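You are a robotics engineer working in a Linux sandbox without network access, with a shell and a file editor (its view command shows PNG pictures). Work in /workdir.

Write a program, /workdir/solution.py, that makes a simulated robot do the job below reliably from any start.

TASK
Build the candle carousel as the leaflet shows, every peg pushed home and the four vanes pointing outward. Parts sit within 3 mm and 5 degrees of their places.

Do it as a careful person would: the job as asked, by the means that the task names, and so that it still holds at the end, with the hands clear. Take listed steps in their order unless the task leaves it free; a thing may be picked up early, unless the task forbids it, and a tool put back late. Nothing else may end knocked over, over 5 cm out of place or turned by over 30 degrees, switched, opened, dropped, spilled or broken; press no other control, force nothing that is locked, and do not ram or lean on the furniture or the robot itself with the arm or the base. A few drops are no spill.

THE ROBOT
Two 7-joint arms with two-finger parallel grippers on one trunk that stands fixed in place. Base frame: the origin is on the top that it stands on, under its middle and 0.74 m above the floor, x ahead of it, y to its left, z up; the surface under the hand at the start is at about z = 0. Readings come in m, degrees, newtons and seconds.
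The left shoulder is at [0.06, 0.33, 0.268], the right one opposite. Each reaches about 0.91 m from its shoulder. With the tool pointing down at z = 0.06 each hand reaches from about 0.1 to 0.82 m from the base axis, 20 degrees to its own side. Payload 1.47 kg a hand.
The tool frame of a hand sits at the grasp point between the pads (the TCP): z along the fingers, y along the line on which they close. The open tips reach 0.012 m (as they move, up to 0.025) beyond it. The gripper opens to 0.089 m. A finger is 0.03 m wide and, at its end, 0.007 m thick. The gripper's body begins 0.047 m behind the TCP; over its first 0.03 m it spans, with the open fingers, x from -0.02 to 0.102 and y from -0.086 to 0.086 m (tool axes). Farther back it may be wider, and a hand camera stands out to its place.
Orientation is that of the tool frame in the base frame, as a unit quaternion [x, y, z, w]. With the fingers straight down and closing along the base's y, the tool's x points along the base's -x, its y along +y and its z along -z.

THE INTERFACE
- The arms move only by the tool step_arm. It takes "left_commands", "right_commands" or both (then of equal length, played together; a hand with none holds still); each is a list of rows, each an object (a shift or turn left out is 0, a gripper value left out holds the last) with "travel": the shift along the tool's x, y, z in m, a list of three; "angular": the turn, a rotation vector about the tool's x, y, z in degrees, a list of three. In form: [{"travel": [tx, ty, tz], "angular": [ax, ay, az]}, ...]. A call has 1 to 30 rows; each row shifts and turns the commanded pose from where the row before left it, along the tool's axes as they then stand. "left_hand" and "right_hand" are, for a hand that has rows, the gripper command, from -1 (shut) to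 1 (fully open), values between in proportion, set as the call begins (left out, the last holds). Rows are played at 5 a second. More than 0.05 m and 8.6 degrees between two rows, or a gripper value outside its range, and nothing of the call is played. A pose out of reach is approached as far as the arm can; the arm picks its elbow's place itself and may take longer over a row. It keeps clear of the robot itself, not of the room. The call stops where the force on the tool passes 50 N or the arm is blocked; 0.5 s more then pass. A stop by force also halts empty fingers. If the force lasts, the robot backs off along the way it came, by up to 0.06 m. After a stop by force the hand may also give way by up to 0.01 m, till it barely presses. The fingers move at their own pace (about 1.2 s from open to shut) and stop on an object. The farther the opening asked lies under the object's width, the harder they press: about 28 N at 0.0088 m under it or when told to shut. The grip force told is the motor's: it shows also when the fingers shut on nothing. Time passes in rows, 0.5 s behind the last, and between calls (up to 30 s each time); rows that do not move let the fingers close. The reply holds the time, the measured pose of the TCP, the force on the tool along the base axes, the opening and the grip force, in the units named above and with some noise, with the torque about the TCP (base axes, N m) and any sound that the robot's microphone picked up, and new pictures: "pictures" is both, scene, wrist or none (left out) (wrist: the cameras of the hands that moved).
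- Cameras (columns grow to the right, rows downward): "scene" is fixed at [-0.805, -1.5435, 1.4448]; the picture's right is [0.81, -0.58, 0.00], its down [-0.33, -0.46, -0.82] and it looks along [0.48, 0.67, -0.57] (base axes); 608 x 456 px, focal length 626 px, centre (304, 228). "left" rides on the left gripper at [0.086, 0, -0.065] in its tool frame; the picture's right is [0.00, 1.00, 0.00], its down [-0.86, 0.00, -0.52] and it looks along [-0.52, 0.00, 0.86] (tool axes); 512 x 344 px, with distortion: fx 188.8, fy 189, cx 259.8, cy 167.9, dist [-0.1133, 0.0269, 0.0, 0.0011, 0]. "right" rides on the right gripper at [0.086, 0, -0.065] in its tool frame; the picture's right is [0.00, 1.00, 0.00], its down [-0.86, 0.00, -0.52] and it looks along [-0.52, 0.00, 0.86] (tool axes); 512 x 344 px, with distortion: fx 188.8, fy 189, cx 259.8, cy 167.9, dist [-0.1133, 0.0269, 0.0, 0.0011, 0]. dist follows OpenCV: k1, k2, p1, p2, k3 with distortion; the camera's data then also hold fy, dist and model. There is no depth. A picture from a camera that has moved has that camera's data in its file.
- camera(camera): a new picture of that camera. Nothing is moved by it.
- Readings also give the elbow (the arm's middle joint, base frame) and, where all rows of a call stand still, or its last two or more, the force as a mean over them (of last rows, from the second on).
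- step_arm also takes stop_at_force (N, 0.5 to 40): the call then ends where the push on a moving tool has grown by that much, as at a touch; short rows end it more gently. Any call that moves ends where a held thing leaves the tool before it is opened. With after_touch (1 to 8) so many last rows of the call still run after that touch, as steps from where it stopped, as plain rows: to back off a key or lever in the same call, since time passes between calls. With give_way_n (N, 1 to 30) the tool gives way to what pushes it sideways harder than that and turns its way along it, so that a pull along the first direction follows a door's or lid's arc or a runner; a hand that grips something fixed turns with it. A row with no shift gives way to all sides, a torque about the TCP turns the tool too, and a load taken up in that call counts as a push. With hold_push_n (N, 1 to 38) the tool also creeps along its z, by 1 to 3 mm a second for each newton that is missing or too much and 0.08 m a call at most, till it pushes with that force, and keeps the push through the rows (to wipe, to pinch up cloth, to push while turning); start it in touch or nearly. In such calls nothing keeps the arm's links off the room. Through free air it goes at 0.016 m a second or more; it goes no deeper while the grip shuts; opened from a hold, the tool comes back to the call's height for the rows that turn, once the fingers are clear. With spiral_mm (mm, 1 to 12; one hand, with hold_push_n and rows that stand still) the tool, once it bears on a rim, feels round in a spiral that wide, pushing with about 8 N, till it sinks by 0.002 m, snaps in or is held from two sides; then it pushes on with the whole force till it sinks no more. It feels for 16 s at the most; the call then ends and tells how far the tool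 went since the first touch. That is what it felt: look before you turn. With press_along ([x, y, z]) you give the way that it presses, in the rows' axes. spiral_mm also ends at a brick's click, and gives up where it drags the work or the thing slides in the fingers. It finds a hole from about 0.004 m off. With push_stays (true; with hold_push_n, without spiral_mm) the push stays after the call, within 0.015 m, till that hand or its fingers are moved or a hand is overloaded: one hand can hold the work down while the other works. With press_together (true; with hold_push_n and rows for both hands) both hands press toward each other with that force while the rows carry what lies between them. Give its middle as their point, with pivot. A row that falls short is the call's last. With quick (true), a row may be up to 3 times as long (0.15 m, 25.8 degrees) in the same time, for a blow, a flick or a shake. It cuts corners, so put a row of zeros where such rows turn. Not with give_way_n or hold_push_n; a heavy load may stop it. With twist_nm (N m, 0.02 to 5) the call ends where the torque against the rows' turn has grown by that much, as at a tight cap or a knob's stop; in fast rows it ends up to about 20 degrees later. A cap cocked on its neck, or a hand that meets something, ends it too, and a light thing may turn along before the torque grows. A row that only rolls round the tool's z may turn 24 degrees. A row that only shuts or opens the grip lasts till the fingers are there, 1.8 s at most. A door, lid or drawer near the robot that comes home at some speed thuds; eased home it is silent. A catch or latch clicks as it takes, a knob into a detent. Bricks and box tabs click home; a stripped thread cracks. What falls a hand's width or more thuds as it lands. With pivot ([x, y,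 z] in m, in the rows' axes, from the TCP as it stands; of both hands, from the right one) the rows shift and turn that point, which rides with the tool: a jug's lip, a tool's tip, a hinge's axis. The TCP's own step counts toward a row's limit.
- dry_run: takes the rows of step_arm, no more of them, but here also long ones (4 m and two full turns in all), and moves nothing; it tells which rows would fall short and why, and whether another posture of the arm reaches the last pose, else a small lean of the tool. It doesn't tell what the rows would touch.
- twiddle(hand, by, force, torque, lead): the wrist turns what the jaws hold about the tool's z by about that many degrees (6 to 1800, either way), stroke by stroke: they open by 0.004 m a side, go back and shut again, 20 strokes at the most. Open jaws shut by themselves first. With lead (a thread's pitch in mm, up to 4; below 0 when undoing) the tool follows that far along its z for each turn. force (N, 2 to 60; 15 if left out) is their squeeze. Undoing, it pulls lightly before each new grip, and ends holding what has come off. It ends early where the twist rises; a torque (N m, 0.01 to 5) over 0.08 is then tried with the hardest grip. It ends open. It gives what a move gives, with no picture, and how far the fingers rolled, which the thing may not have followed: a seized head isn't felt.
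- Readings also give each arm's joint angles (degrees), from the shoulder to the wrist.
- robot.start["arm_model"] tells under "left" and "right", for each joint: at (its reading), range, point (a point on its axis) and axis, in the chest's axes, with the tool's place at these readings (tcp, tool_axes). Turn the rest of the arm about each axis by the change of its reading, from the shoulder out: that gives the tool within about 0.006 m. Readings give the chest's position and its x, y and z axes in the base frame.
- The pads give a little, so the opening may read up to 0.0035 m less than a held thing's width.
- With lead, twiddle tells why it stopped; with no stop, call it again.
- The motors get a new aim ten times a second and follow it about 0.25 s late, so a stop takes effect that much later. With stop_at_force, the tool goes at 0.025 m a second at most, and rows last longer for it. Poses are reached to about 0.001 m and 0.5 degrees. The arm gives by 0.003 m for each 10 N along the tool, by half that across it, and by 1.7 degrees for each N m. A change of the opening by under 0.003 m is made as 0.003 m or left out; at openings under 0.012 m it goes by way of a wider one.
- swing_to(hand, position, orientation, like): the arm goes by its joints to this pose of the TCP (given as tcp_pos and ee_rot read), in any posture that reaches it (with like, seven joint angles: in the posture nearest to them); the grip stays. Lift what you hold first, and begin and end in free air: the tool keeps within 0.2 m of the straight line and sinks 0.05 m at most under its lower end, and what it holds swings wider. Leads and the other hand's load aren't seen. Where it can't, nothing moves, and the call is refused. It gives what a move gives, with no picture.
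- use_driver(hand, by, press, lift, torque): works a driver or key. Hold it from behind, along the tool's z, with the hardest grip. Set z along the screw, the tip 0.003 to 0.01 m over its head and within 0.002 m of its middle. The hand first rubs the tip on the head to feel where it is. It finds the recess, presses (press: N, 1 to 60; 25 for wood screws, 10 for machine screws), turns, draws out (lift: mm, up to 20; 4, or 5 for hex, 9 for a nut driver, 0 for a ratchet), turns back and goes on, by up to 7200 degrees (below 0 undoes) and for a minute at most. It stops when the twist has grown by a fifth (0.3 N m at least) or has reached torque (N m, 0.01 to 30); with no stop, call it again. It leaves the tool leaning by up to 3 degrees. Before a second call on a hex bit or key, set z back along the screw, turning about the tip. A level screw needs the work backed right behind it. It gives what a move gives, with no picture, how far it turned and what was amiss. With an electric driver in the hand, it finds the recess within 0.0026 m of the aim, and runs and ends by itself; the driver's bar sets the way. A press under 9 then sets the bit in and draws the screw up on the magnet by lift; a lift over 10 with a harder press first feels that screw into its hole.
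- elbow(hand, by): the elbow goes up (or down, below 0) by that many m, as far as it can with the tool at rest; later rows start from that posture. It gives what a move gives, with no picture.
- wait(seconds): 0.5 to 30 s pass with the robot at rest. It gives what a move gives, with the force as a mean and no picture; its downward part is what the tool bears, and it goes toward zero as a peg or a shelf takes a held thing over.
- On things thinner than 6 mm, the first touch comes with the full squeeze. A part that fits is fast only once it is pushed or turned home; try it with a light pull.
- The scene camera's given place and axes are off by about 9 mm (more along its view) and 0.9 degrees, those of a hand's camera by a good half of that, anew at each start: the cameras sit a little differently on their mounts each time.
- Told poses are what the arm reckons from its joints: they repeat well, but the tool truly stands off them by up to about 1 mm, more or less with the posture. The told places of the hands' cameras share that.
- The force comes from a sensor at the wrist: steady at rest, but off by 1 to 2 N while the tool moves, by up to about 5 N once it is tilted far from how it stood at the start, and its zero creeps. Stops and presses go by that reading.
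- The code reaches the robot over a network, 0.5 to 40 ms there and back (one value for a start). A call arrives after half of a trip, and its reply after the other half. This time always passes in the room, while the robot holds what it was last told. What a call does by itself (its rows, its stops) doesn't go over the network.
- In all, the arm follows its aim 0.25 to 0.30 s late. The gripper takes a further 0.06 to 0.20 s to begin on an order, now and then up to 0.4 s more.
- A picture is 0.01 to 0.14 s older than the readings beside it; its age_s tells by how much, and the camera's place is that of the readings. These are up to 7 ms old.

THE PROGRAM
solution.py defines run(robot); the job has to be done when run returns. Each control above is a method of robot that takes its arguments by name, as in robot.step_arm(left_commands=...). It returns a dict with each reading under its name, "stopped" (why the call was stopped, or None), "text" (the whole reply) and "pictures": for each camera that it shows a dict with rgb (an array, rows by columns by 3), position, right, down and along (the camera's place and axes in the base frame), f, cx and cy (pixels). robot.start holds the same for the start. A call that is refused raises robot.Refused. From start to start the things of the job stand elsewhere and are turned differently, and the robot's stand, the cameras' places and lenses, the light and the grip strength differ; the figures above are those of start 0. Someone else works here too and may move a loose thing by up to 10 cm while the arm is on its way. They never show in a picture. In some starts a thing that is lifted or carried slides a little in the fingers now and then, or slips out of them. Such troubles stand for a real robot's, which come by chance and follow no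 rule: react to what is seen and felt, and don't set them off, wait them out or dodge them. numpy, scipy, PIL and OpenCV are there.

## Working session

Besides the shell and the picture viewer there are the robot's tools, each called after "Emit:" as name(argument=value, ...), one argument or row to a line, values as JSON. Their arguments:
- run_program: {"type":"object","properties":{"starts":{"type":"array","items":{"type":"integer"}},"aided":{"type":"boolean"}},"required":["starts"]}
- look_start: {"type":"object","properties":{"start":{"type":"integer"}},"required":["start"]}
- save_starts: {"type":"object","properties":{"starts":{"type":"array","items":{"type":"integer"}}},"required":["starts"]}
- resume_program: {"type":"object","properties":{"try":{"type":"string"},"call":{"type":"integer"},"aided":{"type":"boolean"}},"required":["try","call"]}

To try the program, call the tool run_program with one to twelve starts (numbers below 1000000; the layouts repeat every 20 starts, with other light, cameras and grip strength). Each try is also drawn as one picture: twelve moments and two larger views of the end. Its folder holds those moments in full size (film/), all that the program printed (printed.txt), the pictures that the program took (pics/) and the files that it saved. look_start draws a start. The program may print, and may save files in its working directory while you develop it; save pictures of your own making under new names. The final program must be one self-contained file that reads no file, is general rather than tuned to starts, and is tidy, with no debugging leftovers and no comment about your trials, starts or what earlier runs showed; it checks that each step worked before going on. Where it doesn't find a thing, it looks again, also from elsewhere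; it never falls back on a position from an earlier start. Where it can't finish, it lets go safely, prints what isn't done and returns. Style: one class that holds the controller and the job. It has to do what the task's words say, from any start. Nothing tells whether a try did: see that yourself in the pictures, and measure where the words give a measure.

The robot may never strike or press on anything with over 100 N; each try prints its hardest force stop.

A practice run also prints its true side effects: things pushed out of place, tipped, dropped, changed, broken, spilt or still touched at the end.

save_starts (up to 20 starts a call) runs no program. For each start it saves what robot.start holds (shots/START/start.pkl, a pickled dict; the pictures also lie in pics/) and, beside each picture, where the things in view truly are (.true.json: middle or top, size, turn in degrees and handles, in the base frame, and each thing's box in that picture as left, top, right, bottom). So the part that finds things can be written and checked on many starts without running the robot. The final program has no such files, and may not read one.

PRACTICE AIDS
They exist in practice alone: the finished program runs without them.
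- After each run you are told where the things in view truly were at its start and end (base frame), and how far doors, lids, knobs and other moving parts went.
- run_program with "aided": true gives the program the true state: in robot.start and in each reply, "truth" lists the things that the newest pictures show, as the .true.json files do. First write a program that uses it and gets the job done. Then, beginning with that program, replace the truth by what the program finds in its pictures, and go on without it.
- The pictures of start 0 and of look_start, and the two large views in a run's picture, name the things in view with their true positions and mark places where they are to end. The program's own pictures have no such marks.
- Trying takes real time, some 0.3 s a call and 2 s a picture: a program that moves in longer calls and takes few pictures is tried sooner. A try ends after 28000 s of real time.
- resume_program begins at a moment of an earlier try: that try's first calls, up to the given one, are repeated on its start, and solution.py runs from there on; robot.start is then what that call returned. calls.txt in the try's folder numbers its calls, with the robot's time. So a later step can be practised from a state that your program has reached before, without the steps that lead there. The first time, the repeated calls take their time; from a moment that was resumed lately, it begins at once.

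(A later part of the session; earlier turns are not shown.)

View /workdir/pics/setbacks.png

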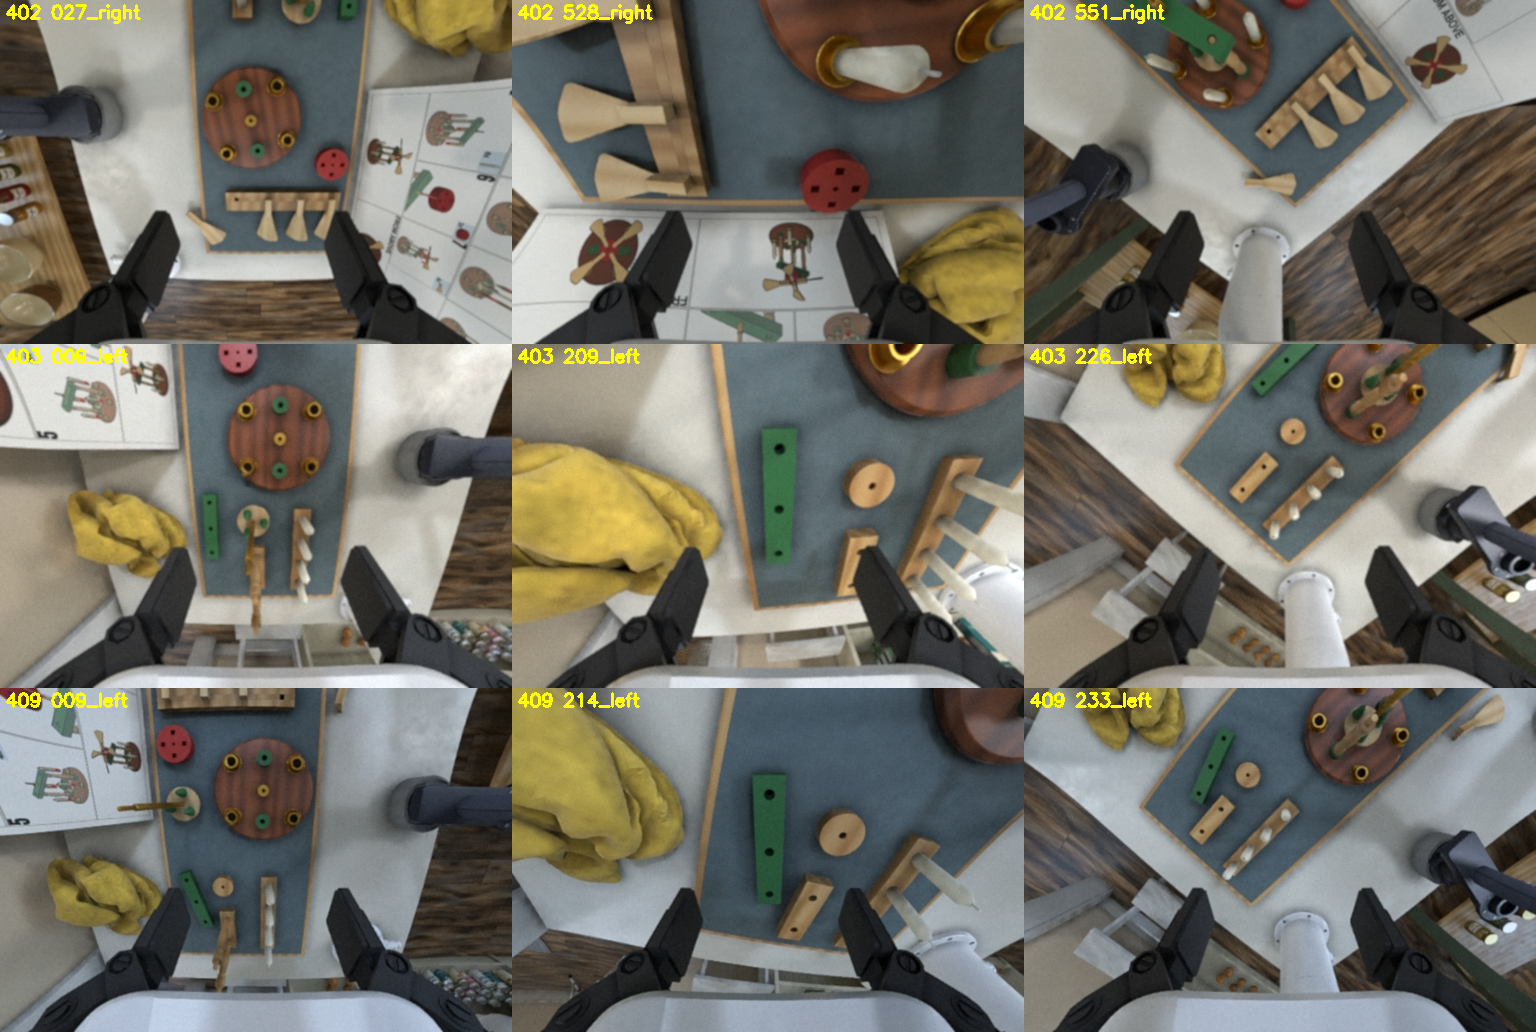

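Emit:
run_program(
  starts=[410,411,412,413,414,415,416,417,418,419],
)

```text
start 410: the program ran to its end; ended at 1204 s after 810 calls; force stops 0; side effects: none; picture: runs/035_start410/film.png
truly, at the start (base frame, m): carousel base middle [0.325, 0.025, 0.028], turned -90.0 degrees; tree spindle middle [0.37, 0.165, 0.102], turned -90.0 degrees; turned pillar middle [0.365, 0.24, 0.082], turned -90.0 degrees; turned pillar middle [0.365, 0.295, 0.082], turned -90.0 degrees; yoke bar middle [0.445, 0.215, 0.02], turned -90.0 degrees; rotor hub middle [0.44, -0.09, 0.022], turned -90.0 degrees; wooden vane middle [0.203, -0.172, 0.015], turned -60.0 degrees; wooden vane middle [0.325, -0.203, 0.028], turned -90.0 degrees; wooden vane middle [0.385, -0.203, 0.028], turned -90.0 degrees; wooden vane middle [0.445, -0.203, 0.028], turned -90.0 degrees; carousel candle middle [0.28, 0.165, 0.05], turned -90.0 degrees; carousel candle middle [0.28, 0.21, 0.05], turned -90.0 degrees; carousel candle middle [0.28, 0.255, 0.05], turned -90.0 degrees; carousel candle middle [0.28, 0.3, 0.05], turned -90.0 degrees; leaflet middle [0.6, -0.175, 0.133], turned -90.0 degrees; yellow t-shirt middle [0.624, 0.186, 0.035], its own corners (two of the hem, then the upper outer ends) [[0.648, 0.126, 0.001], [0.601, 0.177, 0.001], [0.635, 0.292, 0.001], [0.663, 0.21, 0.001]], the middle of its top edge [0.645, 0.202, 0.077], 17% lying open
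truly, at the end (base frame, m): carousel base middle [0.325, 0.025, 0.028], turned -90.0 degrees; tree spindle middle [0.325, 0.025, 0.118], turned -121.0 degrees; turned pillar middle [0.325, -0.025, 0.098], turned -102.0 degrees; turned pillar middle [0.325, 0.075, 0.098], turned 0.0 degrees; yoke bar middle [0.325, 0.025, 0.161], turned -90.0 degrees; rotor hub middle [0.325, 0.025, 0.193], turned 135.0 degrees; wooden vane middle [0.282, -0.018, 0.203], turned -135.0 degrees; wooden vane middle [0.282, 0.068, 0.203], turned 135.0 degrees; wooden vane middle [0.368, -0.018, 0.203], turned -45.0 degrees; wooden vane middle [0.368, 0.068, 0.203], turned 45.0 degrees; carousel candle middle [0.273, -0.019, 0.066], turned 15.0 degrees; carousel candle middle [0.377, 0.069, 0.066], turned 30.0 degrees; carousel candle middle [0.273, 0.069, 0.066], turned 134.0 degrees; carousel candle middle [0.377, -0.019, 0.066], turned -56.0 degrees
The carousel is built.

start 411: the program ran to its end; ended at 1246 s after 880 calls; force stops 0; side effects: none; picture: runs/035_start411/film.png
truly, at the start (base frame, m): carousel base middle [0.304, -0.005, 0.028], turned 20.0 degrees; tree spindle middle [0.37, 0.165, 0.102], turned -90.0 degrees; turned pillar middle [0.365, 0.24, 0.082], turned -90.0 degrees; turned pillar middle [0.365, 0.295, 0.082], turned -90.0 degrees; yoke bar middle [0.445, 0.215, 0.02], turned -90.0 degrees; rotor hub middle [0.469, 0.089, 0.022], turned -87.0 degrees; wooden vane middle [0.213, -0.187, 0.024], turned -94.0 degrees; wooden vane middle [0.325, -0.203, 0.028], turned -90.0 degrees; wooden vane middle [0.385, -0.203, 0.028], turned -90.0 degrees; wooden vane middle [0.445, -0.203, 0.028], turned -90.0 degrees; carousel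 candle middle [0.28, 0.165, 0.05], turned -90.0 degrees; carousel candle middle [0.28, 0.21, 0.05], turned -90.0 degrees; carousel candle middle [0.28, 0.255, 0.05], turned -90.0 degrees; carousel candle middle [0.28, 0.3, 0.05], turned -90.0 degrees; yellow t-shirt middle [0.624, 0.186, 0.035], its own corners (two of the hem, then the upper outer ends) [[0.648, 0.126, 0.001], [0.601, 0.177, 0.001], [0.635, 0.292, 0.001], [0.663, 0.21, 0.001]], the middle of its top edge [0.645, 0.202, 0.077], 17% lying open; leaflet middle [0.6, -0.175, 0.133], turned -90.0 degrees
truly, at the end (base frame, m): carousel base middle [0.304, -0.005, 0.028], turned 20.0 degrees; tree spindle middle [0.304, -0.005, 0.118], turned -131.0 degrees; turned pillar middle [0.351, 0.012, 0.098], turned 20.0 degrees; turned pillar middle [0.257, -0.022, 0.098], turned 124.0 degrees; yoke bar middle [0.304, -0.005, 0.161], turned 20.0 degrees; rotor hub middle [0.304, -0.006, 0.193], turned 65.0 degrees; wooden vane middle [0.329, 0.05, 0.203], turned 65.0 degrees; wooden vane middle [0.249, 0.02, 0.203], turned 155.0 degrees; wooden vane middle [0.278, -0.061, 0.203], turned -115.0 degrees; wooden vane middle [0.359, -0.031, 0.203], turned -25.0 degrees; carousel candle middle [0.327, 0.059, 0.066], turned 110.0 degrees; carousel candle middle [0.28, -0.069, 0.066], turned -116.0 degrees; carousel candle middle [0.363, -0.039, 0.066], turned -86.0 degrees; carousel candle middle [0.245, 0.03, 0.066], turned 94.0 degrees
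The carousel is built.

start 412: the program ran to its end; ended at 1261 s after 880 calls; force stops 0; side effects: none; picture: runs/035_start412/film.png
truly, at the start (base frame, m): carousel base middle [0.325, 0.025, 0.028], turned -90.0 degrees; tree spindle middle [0.356, 0.183, 0.102], turned -176.0 degrees; turned pillar middle [0.365, 0.24, 0.082], turned -90.0 degrees; turned pillar middle [0.365, 0.295, 0.082], turned -90.0 degrees; yoke bar middle [0.465, 0.134, 0.02], turned 94.0 degrees; rotor hub middle [0.44, -0.09, 0.022], turned -90.0 degrees; wooden vane middle [0.18, -0.245, 0.018], turned 139.0 degrees; wooden vane middle [0.324, -0.115, 0.024], turned -180.0 degrees; wooden vane middle [0.385, -0.203, 0.028], turned -90.0 degrees; wooden vane middle [0.445, -0.203, 0.028], turned -90.0 degrees; carousel candle middle [0.28, 0.165, 0.05], turned -90.0 degrees; carousel candle middle [0.28, 0.21, 0.05], turned -90.0 degrees; carousel candle middle [0.28, 0.255, 0.05], turned -90.0 degrees; carousel candle middle [0.28, 0.3, 0.05], turned -90.0 degrees; yellow t-shirt middle [0.624, 0.186, 0.035], its own corners (two of the hem, then the upper outer ends) [[0.648, 0.126, 0.001], [0.601, 0.177, 0.001], [0.635, 0.292, 0.001], [0.663, 0.21, 0.001]], the middle of its top edge [0.645, 0.202, 0.077], 17% lying open; parts board middle [0.34, 0.025, 0.014], turned -90.0 degrees
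truly, at the end (base frame, m): carousel base middle [0.325, 0.025, 0.028], turned -90.0 degrees; tree spindle middle [0.325, 0.025, 0.118], turned 150.0 degrees; turned pillar middle [0.325, -0.025, 0.098], turned -90.0 degrees; turned pillar middle [0.325, 0.075, 0.098], turned -1.0 degrees; yoke bar middle [0.326, 0.025, 0.161], turned 90.0 degrees; rotor hub middle [0.325, 0.025, 0.193], turned 136.0 degrees; wooden vane middle [0.367, 0.069, 0.202], turned 46.0 degrees; wooden vane middle [0.281, 0.067, 0.203], turned 136.0 degrees; wooden vane middle [0.283, -0.019, 0.203], turned -134.0 degrees; wooden vane middle [0.369, -0.017, 0.203], turned -44.0 degrees; carousel candle middle [0.273, -0.019, 0.066], turned 15.0 degrees; carousel candle middle [0.377, 0.069, 0.066], turned 30.0 degrees; carousel candle middle [0.273, 0.069, 0.066], turned 133.0 degrees
The carousel is built.

start 413: the program ran to its end; ended at 1087 s after 750 calls; force stops 0; side effects: none; picture: runs/035_start413/film.png
truly, at the start (base frame, m): carousel base middle [0.282, 0.02, 0.028], turned -98.0 degrees; tree spindle middle [0.347, 0.169, 0.102], turned -26.0 degrees; turned pillar middle [0.365, 0.24, 0.082], turned -90.0 degrees; turned pillar middle [0.365, 0.295, 0.082], turned -90.0 degrees; yoke bar middle [0.445, 0.215, 0.02], turned -90.0 degrees; rotor hub middle [0.453, 0.052, 0.022], turned 10.0 degrees; wooden vane middle [0.216, -0.23, 0.017], turned -156.0 degrees; wooden vane middle [0.269, -0.133, 0.024], turned -161.0 degrees; wooden vane middle [0.385, -0.203, 0.028], turned -90.0 degrees; wooden vane middle [0.445, -0.203, 0.028], turned -90.0 degrees; carousel candle middle [0.28, 0.165, 0.05], turned -90.0 degrees; carousel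 candle middle [0.28, 0.21, 0.05], turned -90.0 degrees; carousel candle middle [0.28, 0.255, 0.05], turned -90.0 degrees; carousel candle middle [0.28, 0.3, 0.05], turned -90.0 degrees; leaflet middle [0.6, -0.175, 0.133], turned -90.0 degrees; parts board middle [0.34, 0.025, 0.014], turned -90.0 degrees
truly, at the end (base frame, m): carousel base middle [0.282, 0.02, 0.028], turned -98.0 degrees; tree spindle middle [0.282, 0.02, 0.118], turned -40.0 degrees; turned pillar middle [0.275, -0.03, 0.098], turned -98.0 degrees; turned pillar middle [0.289, 0.07, 0.098], turned -8.0 degrees; yoke bar middle [0.282, 0.02, 0.161], turned -98.0 degrees; rotor hub middle [0.282, 0.021, 0.193], turned 127.0 degrees; wooden vane middle [0.331, 0.058, 0.202], turned 37.0 degrees; wooden vane middle [0.245, 0.069, 0.203], turned 127.0 degrees; wooden vane middle [0.234, -0.016, 0.204], turned -143.0 degrees; wooden vane middle [0.319, -0.027, 0.203], turned -53.0 degrees; carousel candle middle [0.224, -0.016, 0.066], turned 6.0 degrees; carousel candle middle [0.34, 0.056, 0.066], turned -38.0 degrees; carousel candle middle [0.236, 0.07, 0.066], turned 126.0 degrees; carousel candle middle [0.328, -0.03, 0.066], turned -82.0 degrees
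The carousel is built.

start 414: the program ran to its end; ended at 1188 s after 833 calls; force stops 0; side effects: none; picture: runs/035_start414/film.png
truly, at the start (base frame, m): carousel base middle [0.275, -0.025, 0.028], turned -90.0 degrees; tree spindle middle [0.32, 0.115, 0.102], turned -90.0 degrees; turned pillar middle [0.315, 0.19, 0.082], turned -90.0 degrees; turned pillar middle [0.315, 0.245, 0.082], turned -90.0 degrees; yoke bar middle [0.428, 0.1, 0.02], turned 93.0 degrees; rotor hub middle [0.39, -0.14, 0.022], turned -90.0 degrees; wooden vane middle [0.189, -0.233, 0.024], turned -19.0 degrees; wooden vane middle [0.263, -0.138, 0.024], turned -12.0 degrees; wooden vane middle [0.335, -0.253, 0.028], turned -90.0 degrees; wooden vane middle [0.395, -0.253, 0.028], turned -90.0 degrees; carousel candle middle [0.23, 0.115, 0.05], turned -90.0 degrees; carousel candle middle [0.23, 0.16, 0.05], turned -90.0 degrees; carousel candle middle [0.23, 0.205, 0.05], turned -90.0 degrees; carousel candle middle [0.23, 0.25, 0.05], turned -90.0 degrees; leaflet middle [0.55, -0.225, 0.133], turned -90.0 degrees; parts board middle [0.29, -0.025, 0.014], turned -90.0 degrees
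truly, at the end (base frame, m): carousel base middle [0.275, -0.025, 0.028], turned -90.0 degrees; tree spindle middle [0.275, -0.025, 0.118], turned -120.0 degrees; turned pillar middle [0.275, -0.075, 0.098], turned -77.0 degrees; turned pillar middle [0.275, 0.025, 0.098], turned 17.0 degrees; yoke bar middle [0.275, -0.026, 0.161], turned 90.0 degrees; rotor hub middle [0.275, -0.025, 0.193], turned 136.0 degrees; wooden vane middle [0.318, 0.018, 0.202], turned 46.0 degrees; wooden vane middle [0.232, 0.017, 0.203], turned 136.0 degrees; wooden vane middle [0.233, -0.069, 0.203], turned -134.0 degrees; wooden vane middle [0.319, -0.068, 0.203], turned -44.0 degrees; carousel candle middle [0.223, -0.069, 0.066], turned 15.0 degrees; carousel candle middle [0.327, 0.018, 0.066], turned 30.0 degrees; carousel candle middle [0.223, 0.018, 0.066], turned 133.0 degrees; carousel candle middle [0.327, -0.069, 0.066], turned -60.0 degrees
The carousel is built.

start 415: the program ran to its end; ended at 1151 s after 795 calls; force stops 0; side effects: none; picture: runs/035_start415/film.png
truly, at the start (base frame, m): carousel base middle [0.325, 0.025, 0.028], turned -90.0 degrees; tree spindle middle [0.37, 0.165, 0.102], turned -90.0 degrees; turned pillar middle [0.365, 0.24, 0.082], turned -90.0 degrees; turned pillar middle [0.365, 0.295, 0.082], turned -90.0 degrees; yoke bar middle [0.445, 0.215, 0.02], turned -90.0 degrees; rotor hub middle [0.327, -0.105, 0.022], turned 96.0 degrees; wooden vane middle [0.216, -0.226, 0.016], turned 171.0 degrees; wooden vane middle [0.325, -0.203, 0.028], turned -90.0 degrees; wooden vane middle [0.385, -0.203, 0.028], turned -90.0 degrees; wooden vane middle [0.445, -0.203, 0.028], turned -90.0 degrees;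 carousel candle middle [0.28, 0.165, 0.05], turned -90.0 degrees; carousel candle middle [0.28, 0.21, 0.05], turned -90.0 degrees; carousel candle middle [0.28, 0.255, 0.05], turned -90.0 degrees; carousel candle middle [0.28, 0.3, 0.05], turned -90.0 degrees; leaflet middle [0.6, -0.175, 0.133], turned -90.0 degrees; yellow t-shirt middle [0.624, 0.186, 0.035], its own corners (two of the hem, then the upper outer ends) [[0.648, 0.126, 0.001], [0.601, 0.177, 0.001], [0.635, 0.292, 0.001], [0.663, 0.211, 0.001]], the middle of its top edge [0.645, 0.202, 0.077], 17% lying open
truly, at the end (base frame, m): carousel base middle [0.325, 0.025, 0.028], turned -90.0 degrees; tree spindle middle [0.325, 0.025, 0.118], turned -121.0 degrees; turned pillar middle [0.325, -0.025, 0.098], turned -104.0 degrees; turned pillar middle [0.325, 0.075, 0.098], turned -1.0 degrees; yoke bar middle [0.325, 0.025, 0.161], turned -90.0 degrees; rotor hub middle [0.325, 0.025, 0.193], turned -134.0 degrees; wooden vane middle [0.367, 0.069, 0.203], turned 46.0 degrees; wooden vane middle [0.281, 0.067, 0.202], turned 136.0 degrees; wooden vane middle [0.283, -0.019, 0.203], turned -134.0 degrees; wooden vane middle [0.369, -0.017, 0.203], turned -44.0 degrees; carousel candle middle [0.273, -0.019, 0.066], turned 15.0 degrees; carousel candle middle [0.378, 0.069, 0.066], turned 30.0 degrees; carousel candle middle [0.273, 0.068, 0.066], turned 120.0 degrees; carousel candle middle [0.378, -0.019, 0.066], turned -75.0 degrees
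The carousel is built.

start 416: the program ran to its end; ended at 1156 s after 797 calls; force stops 0; side effects: none; picture: runs/035_start416/film.png
truly, at the start (base frame, m): carousel base middle [0.325, 0.025, 0.028], turned -90.0 degrees; tree spindle middle [0.37, 0.165, 0.102], turned -90.0 degrees; turned pillar middle [0.365, 0.24, 0.082], turned -90.0 degrees; turned pillar middle [0.365, 0.295, 0.082], turned -90.0 degrees; yoke bar middle [0.445, 0.215, 0.02], turned -90.0 degrees; rotor hub middle [0.44, -0.09, 0.022], turned -90.0 degrees; wooden vane middle [0.21, -0.251, 0.016], turned -145.0 degrees; wooden vane middle [0.325, -0.203, 0.028], turned -90.0 degrees; wooden vane middle [0.385, -0.203, 0.028], turned -90.0 degrees; wooden vane middle [0.445, -0.203, 0.028], turned -90.0 degrees; carousel candle middle [0.28, 0.165, 0.05], turned -90.0 degrees; carousel candle middle [0.28, 0.21, 0.05], turned -90.0 degrees; carousel candle middle [0.28, 0.255, 0.05], turned -90.0 degrees; carousel candle middle [0.28, 0.3, 0.05], turned -90.0 degrees; yellow t-shirt middle [0.624, 0.186, 0.035], its own corners (two of the hem, then the upper outer ends) [[0.648, 0.126, 0.001], [0.601, 0.177, 0.001], [0.635, 0.292, 0.001], [0.663, 0.21, 0.001]], the middle of its top edge [0.645, 0.202, 0.077], 17% lying open; leaflet middle [0.6, -0.175, 0.133], turned -90.0 degrees
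truly, at the end (base frame, m): carousel base middle [0.325, 0.025, 0.028], turned -90.0 degrees; tree spindle middle [0.325, 0.025, 0.118], turned -119.0 degrees; turned pillar middle [0.325, -0.025, 0.098], turned -90.0 degrees; turned pillar middle [0.325, 0.075, 0.098], turned 0.0 degrees; yoke bar middle [0.325, 0.025, 0.161], turned -90.0 degrees; rotor hub middle [0.325, 0.025, 0.193], turned 136.0 degrees; wooden vane middle [0.367, 0.069, 0.203], turned 46.0 degrees; wooden vane middle [0.281, 0.067, 0.202], turned 136.0 degrees; wooden vane middle [0.283, -0.019, 0.203], turned -134.0 degrees; wooden vane middle [0.369, -0.017, 0.203], turned -44.0 degrees; carousel candle middle [0.273, -0.019, 0.066], turned 14.0 degrees; carousel candle middle [0.377, 0.068, 0.066], turned 30.0 degrees; carousel candle middle [0.273, 0.068, 0.066], turned 150.0 degrees; carousel candle middle [0.377, -0.019, 0.066], turned -76.0 degrees
The carousel is built.

start 417: the program ran to its end; ended at 1317 s after 878 calls; force stops 0; side effects: none; picture: runs/035_start417/film.png
truly, at the start (base frame, m): carousel base middle [0.25, -0.091, 0.028], turned -94.0 degrees; tree spindle middle [0.286, 0.122, 0.102], turned -110.0 degrees; turned pillar middle [0.315, 0.19, 0.082], turned -90.0 degrees; turned pillar middle [0.315, 0.245, 0.082], turned -90.0 degrees; yoke bar middle [0.395, 0.165, 0.02], turned -90.0 degrees; rotor hub middle [0.407, -0.048, 0.022], turned 91.0 degrees; wooden vane middle [0.185, -0.283, 0.024], turned 121.0 degrees; wooden vane middle [0.275, -0.253, 0.028], turned -90.0 degrees; wooden vane middle [0.335, -0.253, 0.028], turned -90.0 degrees; wooden vane middle [0.415, -0.231, 0.024], turned 83.0 degrees; carousel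 candle middle [0.23, 0.115, 0.05], turned -90.0 degrees; carousel candle middle [0.23, 0.16, 0.05], turned -90.0 degrees; carousel candle middle [0.23, 0.205, 0.05], turned -90.0 degrees; carousel candle middle [0.23, 0.25, 0.05], turned -90.0 degrees; parts board middle [0.29, -0.025, 0.014], turned -90.0 degrees; yellow t-shirt middle [0.574, 0.136, 0.035], its own corners (two of the hem, then the upper outer ends) [[0.598, 0.076, 0.001], [0.551, 0.127, 0.001], [0.585, 0.242, 0.001], [0.613, 0.16, 0.001]], the middle of its top edge [0.595, 0.152, 0.077], 17% lying open
truly, at the end (base frame, m): carousel base middle [0.25, -0.091, 0.028], turned -94.0 degrees; tree spindle middle [0.25, -0.091, 0.118], turned -139.0 degrees; turned pillar middle [0.254, -0.041, 0.098], turned 26.0 degrees; turned pillar middle [0.247, -0.141, 0.098], turned -153.0 degrees; yoke bar middle [0.25, -0.091, 0.161], turned -94.0 degrees; rotor hub middle [0.25, -0.091, 0.193], turned -49.0 degrees; wooden vane middle [0.296, -0.051, 0.203], turned 41.0 degrees; wooden vane middle [0.211, -0.045, 0.203], turned 131.0 degrees; wooden vane middle [0.205, -0.131, 0.203], turned -139.0 degrees; wooden vane middle [0.29, -0.137, 0.203], turned -49.0 degrees; carousel candle middle [0.195, -0.131, 0.066], turned -154.0 degrees; carousel candle middle [0.305, -0.051, 0.066], turned -4.0 degrees; carousel candle middle [0.299, -0.138, 0.066], turned 35.0 degrees; carousel candle middle [0.201, -0.044, 0.066], turned 161.0 degrees
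The carousel is built.

start 418: the program ran to its end; ended at 1210 s after 817 calls; force stops 0; side effects: none; picture: runs/035_start418/film.png
truly, at the start (base frame, m): carousel base middle [0.31, -0.01, 0.028], turned -95.0 degrees; tree spindle middle [0.384, 0.151, 0.102], turned -90.0 degrees; turned pillar middle [0.379, 0.226, 0.082], turned -90.0 degrees; turned pillar middle [0.379, 0.281, 0.082], turned -90.0 degrees; yoke bar middle [0.459, 0.201, 0.02], turned -90.0 degrees; rotor hub middle [0.471, -0.026, 0.022], turned 179.0 degrees; wooden vane middle [0.176, -0.176, 0.012], turned 86.0 degrees; wooden vane middle [0.339, -0.217, 0.028], turned -90.0 degrees; wooden vane middle [0.399, -0.217, 0.028], turned -90.0 degrees; wooden vane middle [0.459, -0.217, 0.028], turned -90.0 degrees; carousel candle middle [0.294, 0.151, 0.05], turned -90.0 degrees; carousel candle middle [0.294, 0.196, 0.05], turned -90.0 degrees; carousel candle middle [0.294, 0.241, 0.05], turned -90.0 degrees; carousel candle middle [0.294, 0.286, 0.05], turned -90.0 degrees; leaflet middle [0.601, -0.175, 0.133], turned -90.0 degrees; parts board middle [0.354, 0.011, 0.014], turned -90.0 degrees
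truly, at the end (base frame, m): carousel base middle [0.31, -0.01, 0.028], turned -95.0 degrees; tree spindle middle [0.31, -0.01, 0.118], turned -109.0 degrees; turned pillar middle [0.306, -0.06, 0.098], turned -95.0 degrees; turned pillar middle [0.314, 0.04, 0.098], turned -6.0 degrees; yoke bar middle [0.31, -0.01, 0.161], turned -95.0 degrees; rotor hub middle [0.31, -0.01, 0.193], turned 41.0 degrees; wooden vane middle [0.356, 0.03, 0.203], turned 41.0 degrees; wooden vane middle [0.27, 0.036, 0.203], turned 131.0 degrees; wooden vane middle [0.264, -0.05, 0.203], turned -139.0 degrees; wooden vane middle [0.35, -0.056, 0.203], turned -49.0 degrees; carousel candle middle [0.255, -0.049, 0.066], turned 11.0 degrees; carousel candle middle [0.262, 0.038, 0.066], turned -169.0 degrees; carousel candle middle [0.366, 0.029, 0.066], turned -20.0 degrees; carousel candle middle [0.359, -0.058, 0.066], turned -62.0 degrees
The carousel is built.

start 419: the program ran to its end; ended at 1329 s after 900 calls; force stops 0; side effects: none; picture: runs/035_start419/film.png
truly, at the start (base frame, m): carousel base middle [0.305, -0.02, 0.028], turned -1.0 degrees; tree spindle middle [0.37, 0.165, 0.102], turned -90.0 degrees; turned pillar middle [0.365, 0.24, 0.082], turned -90.0 degrees; turned pillar middle [0.365, 0.295, 0.082], turned -90.0 degrees; yoke bar middle [0.445, 0.215, 0.02], turned -90.0 degrees; rotor hub middle [0.44, -0.09, 0.022], turned -90.0 degrees; wooden vane middle [0.231, -0.33, 0.011], turned -170.0 degrees; wooden vane middle [0.325, -0.203, 0.028], turned -90.0 degrees; wooden vane middle [0.385, -0.203, 0.028], turned -90.0 degrees; wooden vane middle [0.445, -0.203, 0.028], turned -90.0 degrees; carousel candle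 middle [0.28, 0.165, 0.05], turned -90.0 degrees; carousel candle middle [0.28, 0.21, 0.05], turned -90.0 degrees; carousel candle middle [0.28, 0.255, 0.05], turned -90.0 degrees; carousel candle middle [0.28, 0.3, 0.05], turned -90.0 degrees; leaflet middle [0.6, -0.175, 0.133], turned -90.0 degrees; yellow t-shirt middle [0.624, 0.186, 0.035], its own corners (two of the hem, then the upper outer ends) [[0.648, 0.126, 0.001], [0.601, 0.177, 0.001], [0.635, 0.292, 0.001], [0.663, 0.21, 0.001]], the middle of its top edge [0.645, 0.202, 0.077], 17% lying open
truly, at the end (base frame, m): carousel base middle [0.305, -0.02, 0.028], turned -1.0 degrees; tree spindle middle [0.306, -0.02, 0.118], turned -121.0 degrees; turned pillar middle [0.355, -0.021, 0.098], turned 0.0 degrees; turned pillar middle [0.255, -0.02, 0.098], turned 116.0 degrees; yoke bar middle [0.305, -0.02, 0.161], turned -1.0 degrees; rotor hub middle [0.306, -0.02, 0.193], turned 44.0 degrees; wooden vane middle [0.349, 0.022, 0.203], turned 44.0 degrees; wooden vane middle [0.263, 0.023, 0.203], turned 134.0 degrees; wooden vane middle [0.262, -0.063, 0.203], turned -136.0 degrees; wooden vane middle [0.348, -0.064, 0.203], turned -46.0 degrees; carousel candle middle [0.349, 0.032, 0.066], turned 44.0 degrees; carousel candle middle [0.261, -0.072, 0.066], turned -138.0 degrees; carousel candle middle [0.262, 0.032, 0.066], turned 58.0 degrees; carousel candle middle [0.348, -0.073, 0.066], turned -166.0 degrees
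The carousel is built.
```

```bash
cd /workdir && timeout 200 python3 dev/endfit.py 035_start412 325 25 -90; md5sum solution.py runs/034_start400/solution.py runs/035_start419/solution.py; grep -c "^class " solution.py; grep -n "print(" solution.py; cat runs/035_*/printed.txt | sort | uniq -c
timeout 60 python3 - <<'E'
import cv2, numpy as np, glob
fs=sorted((f for f in glob.glob('runs/035_start412/pics/*.png') if 'scene' not in f), key=lambda f:int(f.split('/')[-1].split('_')[0]))[-8:]
t=[]
for f in fs:
    im=cv2.imread(f); cv2.putText(im,f.split('/')[-1],(5,18),0,0.6,(0,255,255),2); t.append(im)
cv2.imwrite('pics/end412.png',np.vstack([np.hstack(t[:4]),np.hstack(t[4:])]))
E
```

```text
spindle  off [0.6 0.6 0.2] angle 0.6 score 0.72
pillar   off [0.4 0.2 0.6] angle 0.1 score 0.75
pillar   off [ 0.4 -0.   1.3] angle 0.3 score 0.80
yoke     off [0.7 0.3 0.7] angle 0.4 score 0.79
candle   off [0.1 0.1 1. ] angle 0.3 score 0.90
candle   off [ 0.4 -0.1  0.5] angle 0.7 score 0.86
candle   off [-0.2  0.1  1.3] angle 0.8 score 0.85
candle   off [0.6 0.2 0.8] angle 0.4 score 0.83
hub      off [0.6 0.8 0.5] angle 3.9 score 0.76
vane     off [ 1.6  1.9 -0.1] angle 2.9 score 0.83
vane     off [-0.2  2.3 -1.5] angle 3.8 score 0.85
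vane     off [-0.5  0.2 -1.1] angle 3.2 score 0.84
vane     off [ 1.3 -0.  -0. ] angle 2.2 score 0.86
50ec254637903050d65b3ce252d5bf3a  solution.py
50ec254637903050d65b3ce252d5bf3a  runs/034_start400/solution.py
50ec254637903050d65b3ce252d5bf3a  runs/035_start419/solution.py
1
91:def footprint(pose):
1832:                + 600 / apart(footprint(pose), base.pose)[0]
1869:        correction = footprint(self.nearest_seat(hub.kind, hub.pose).pose) @ inverse(footprint(hub.pose))
1927:                print(f"Setback: {why}.")
1935:        print("Not done: " + ", ".join(self.undone()) + "." if self.undone() else "The carousel is built.")
     10 The carousel is built.
```

View /workdir/pics/end412.png

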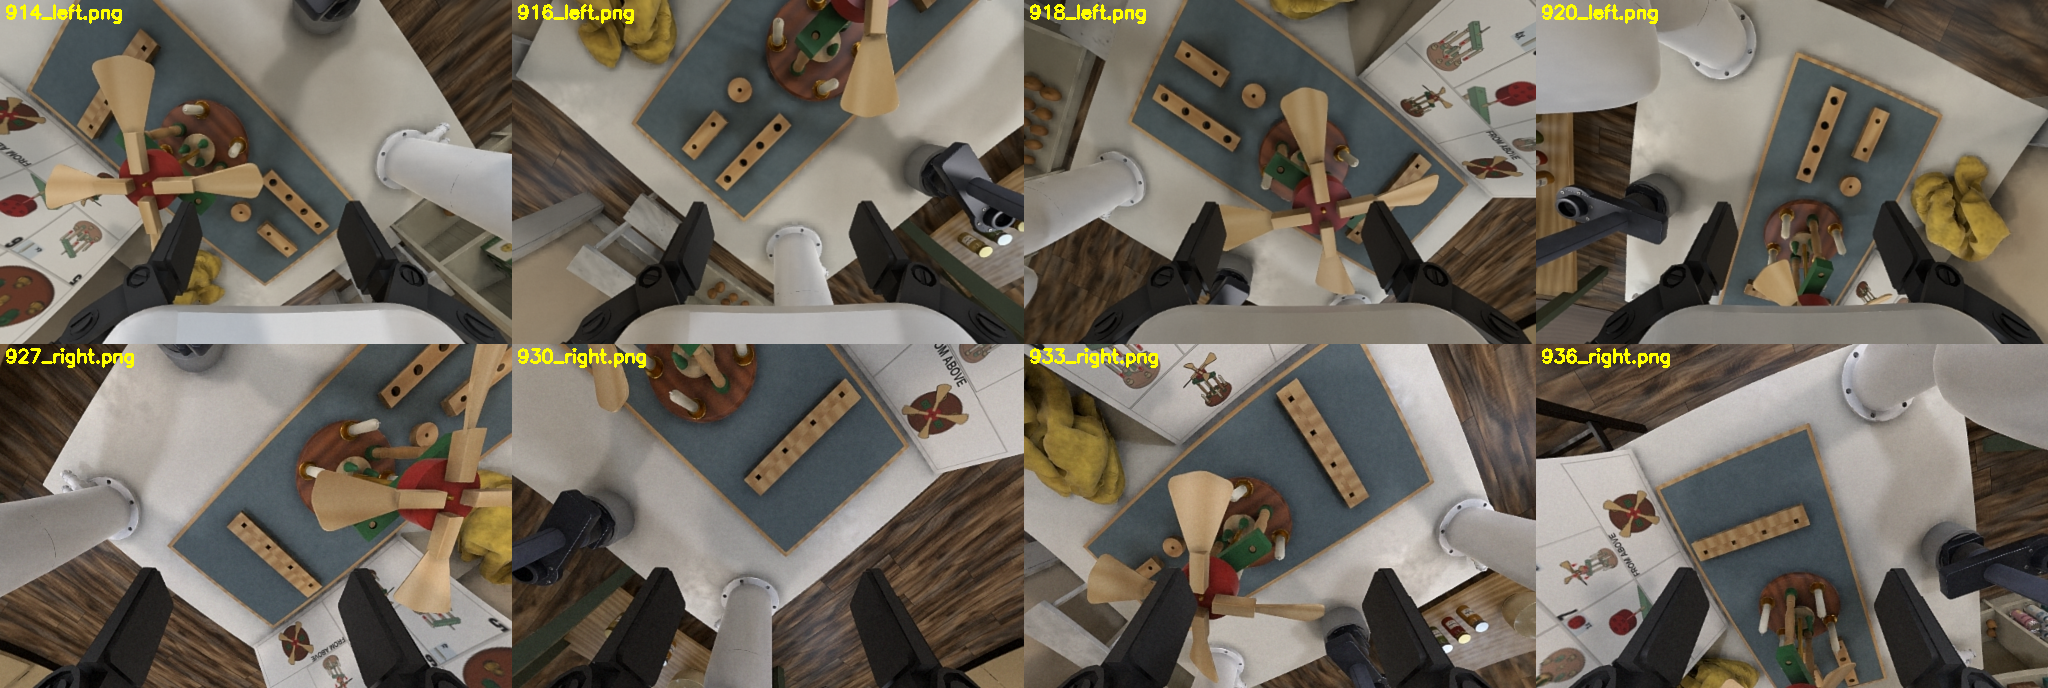

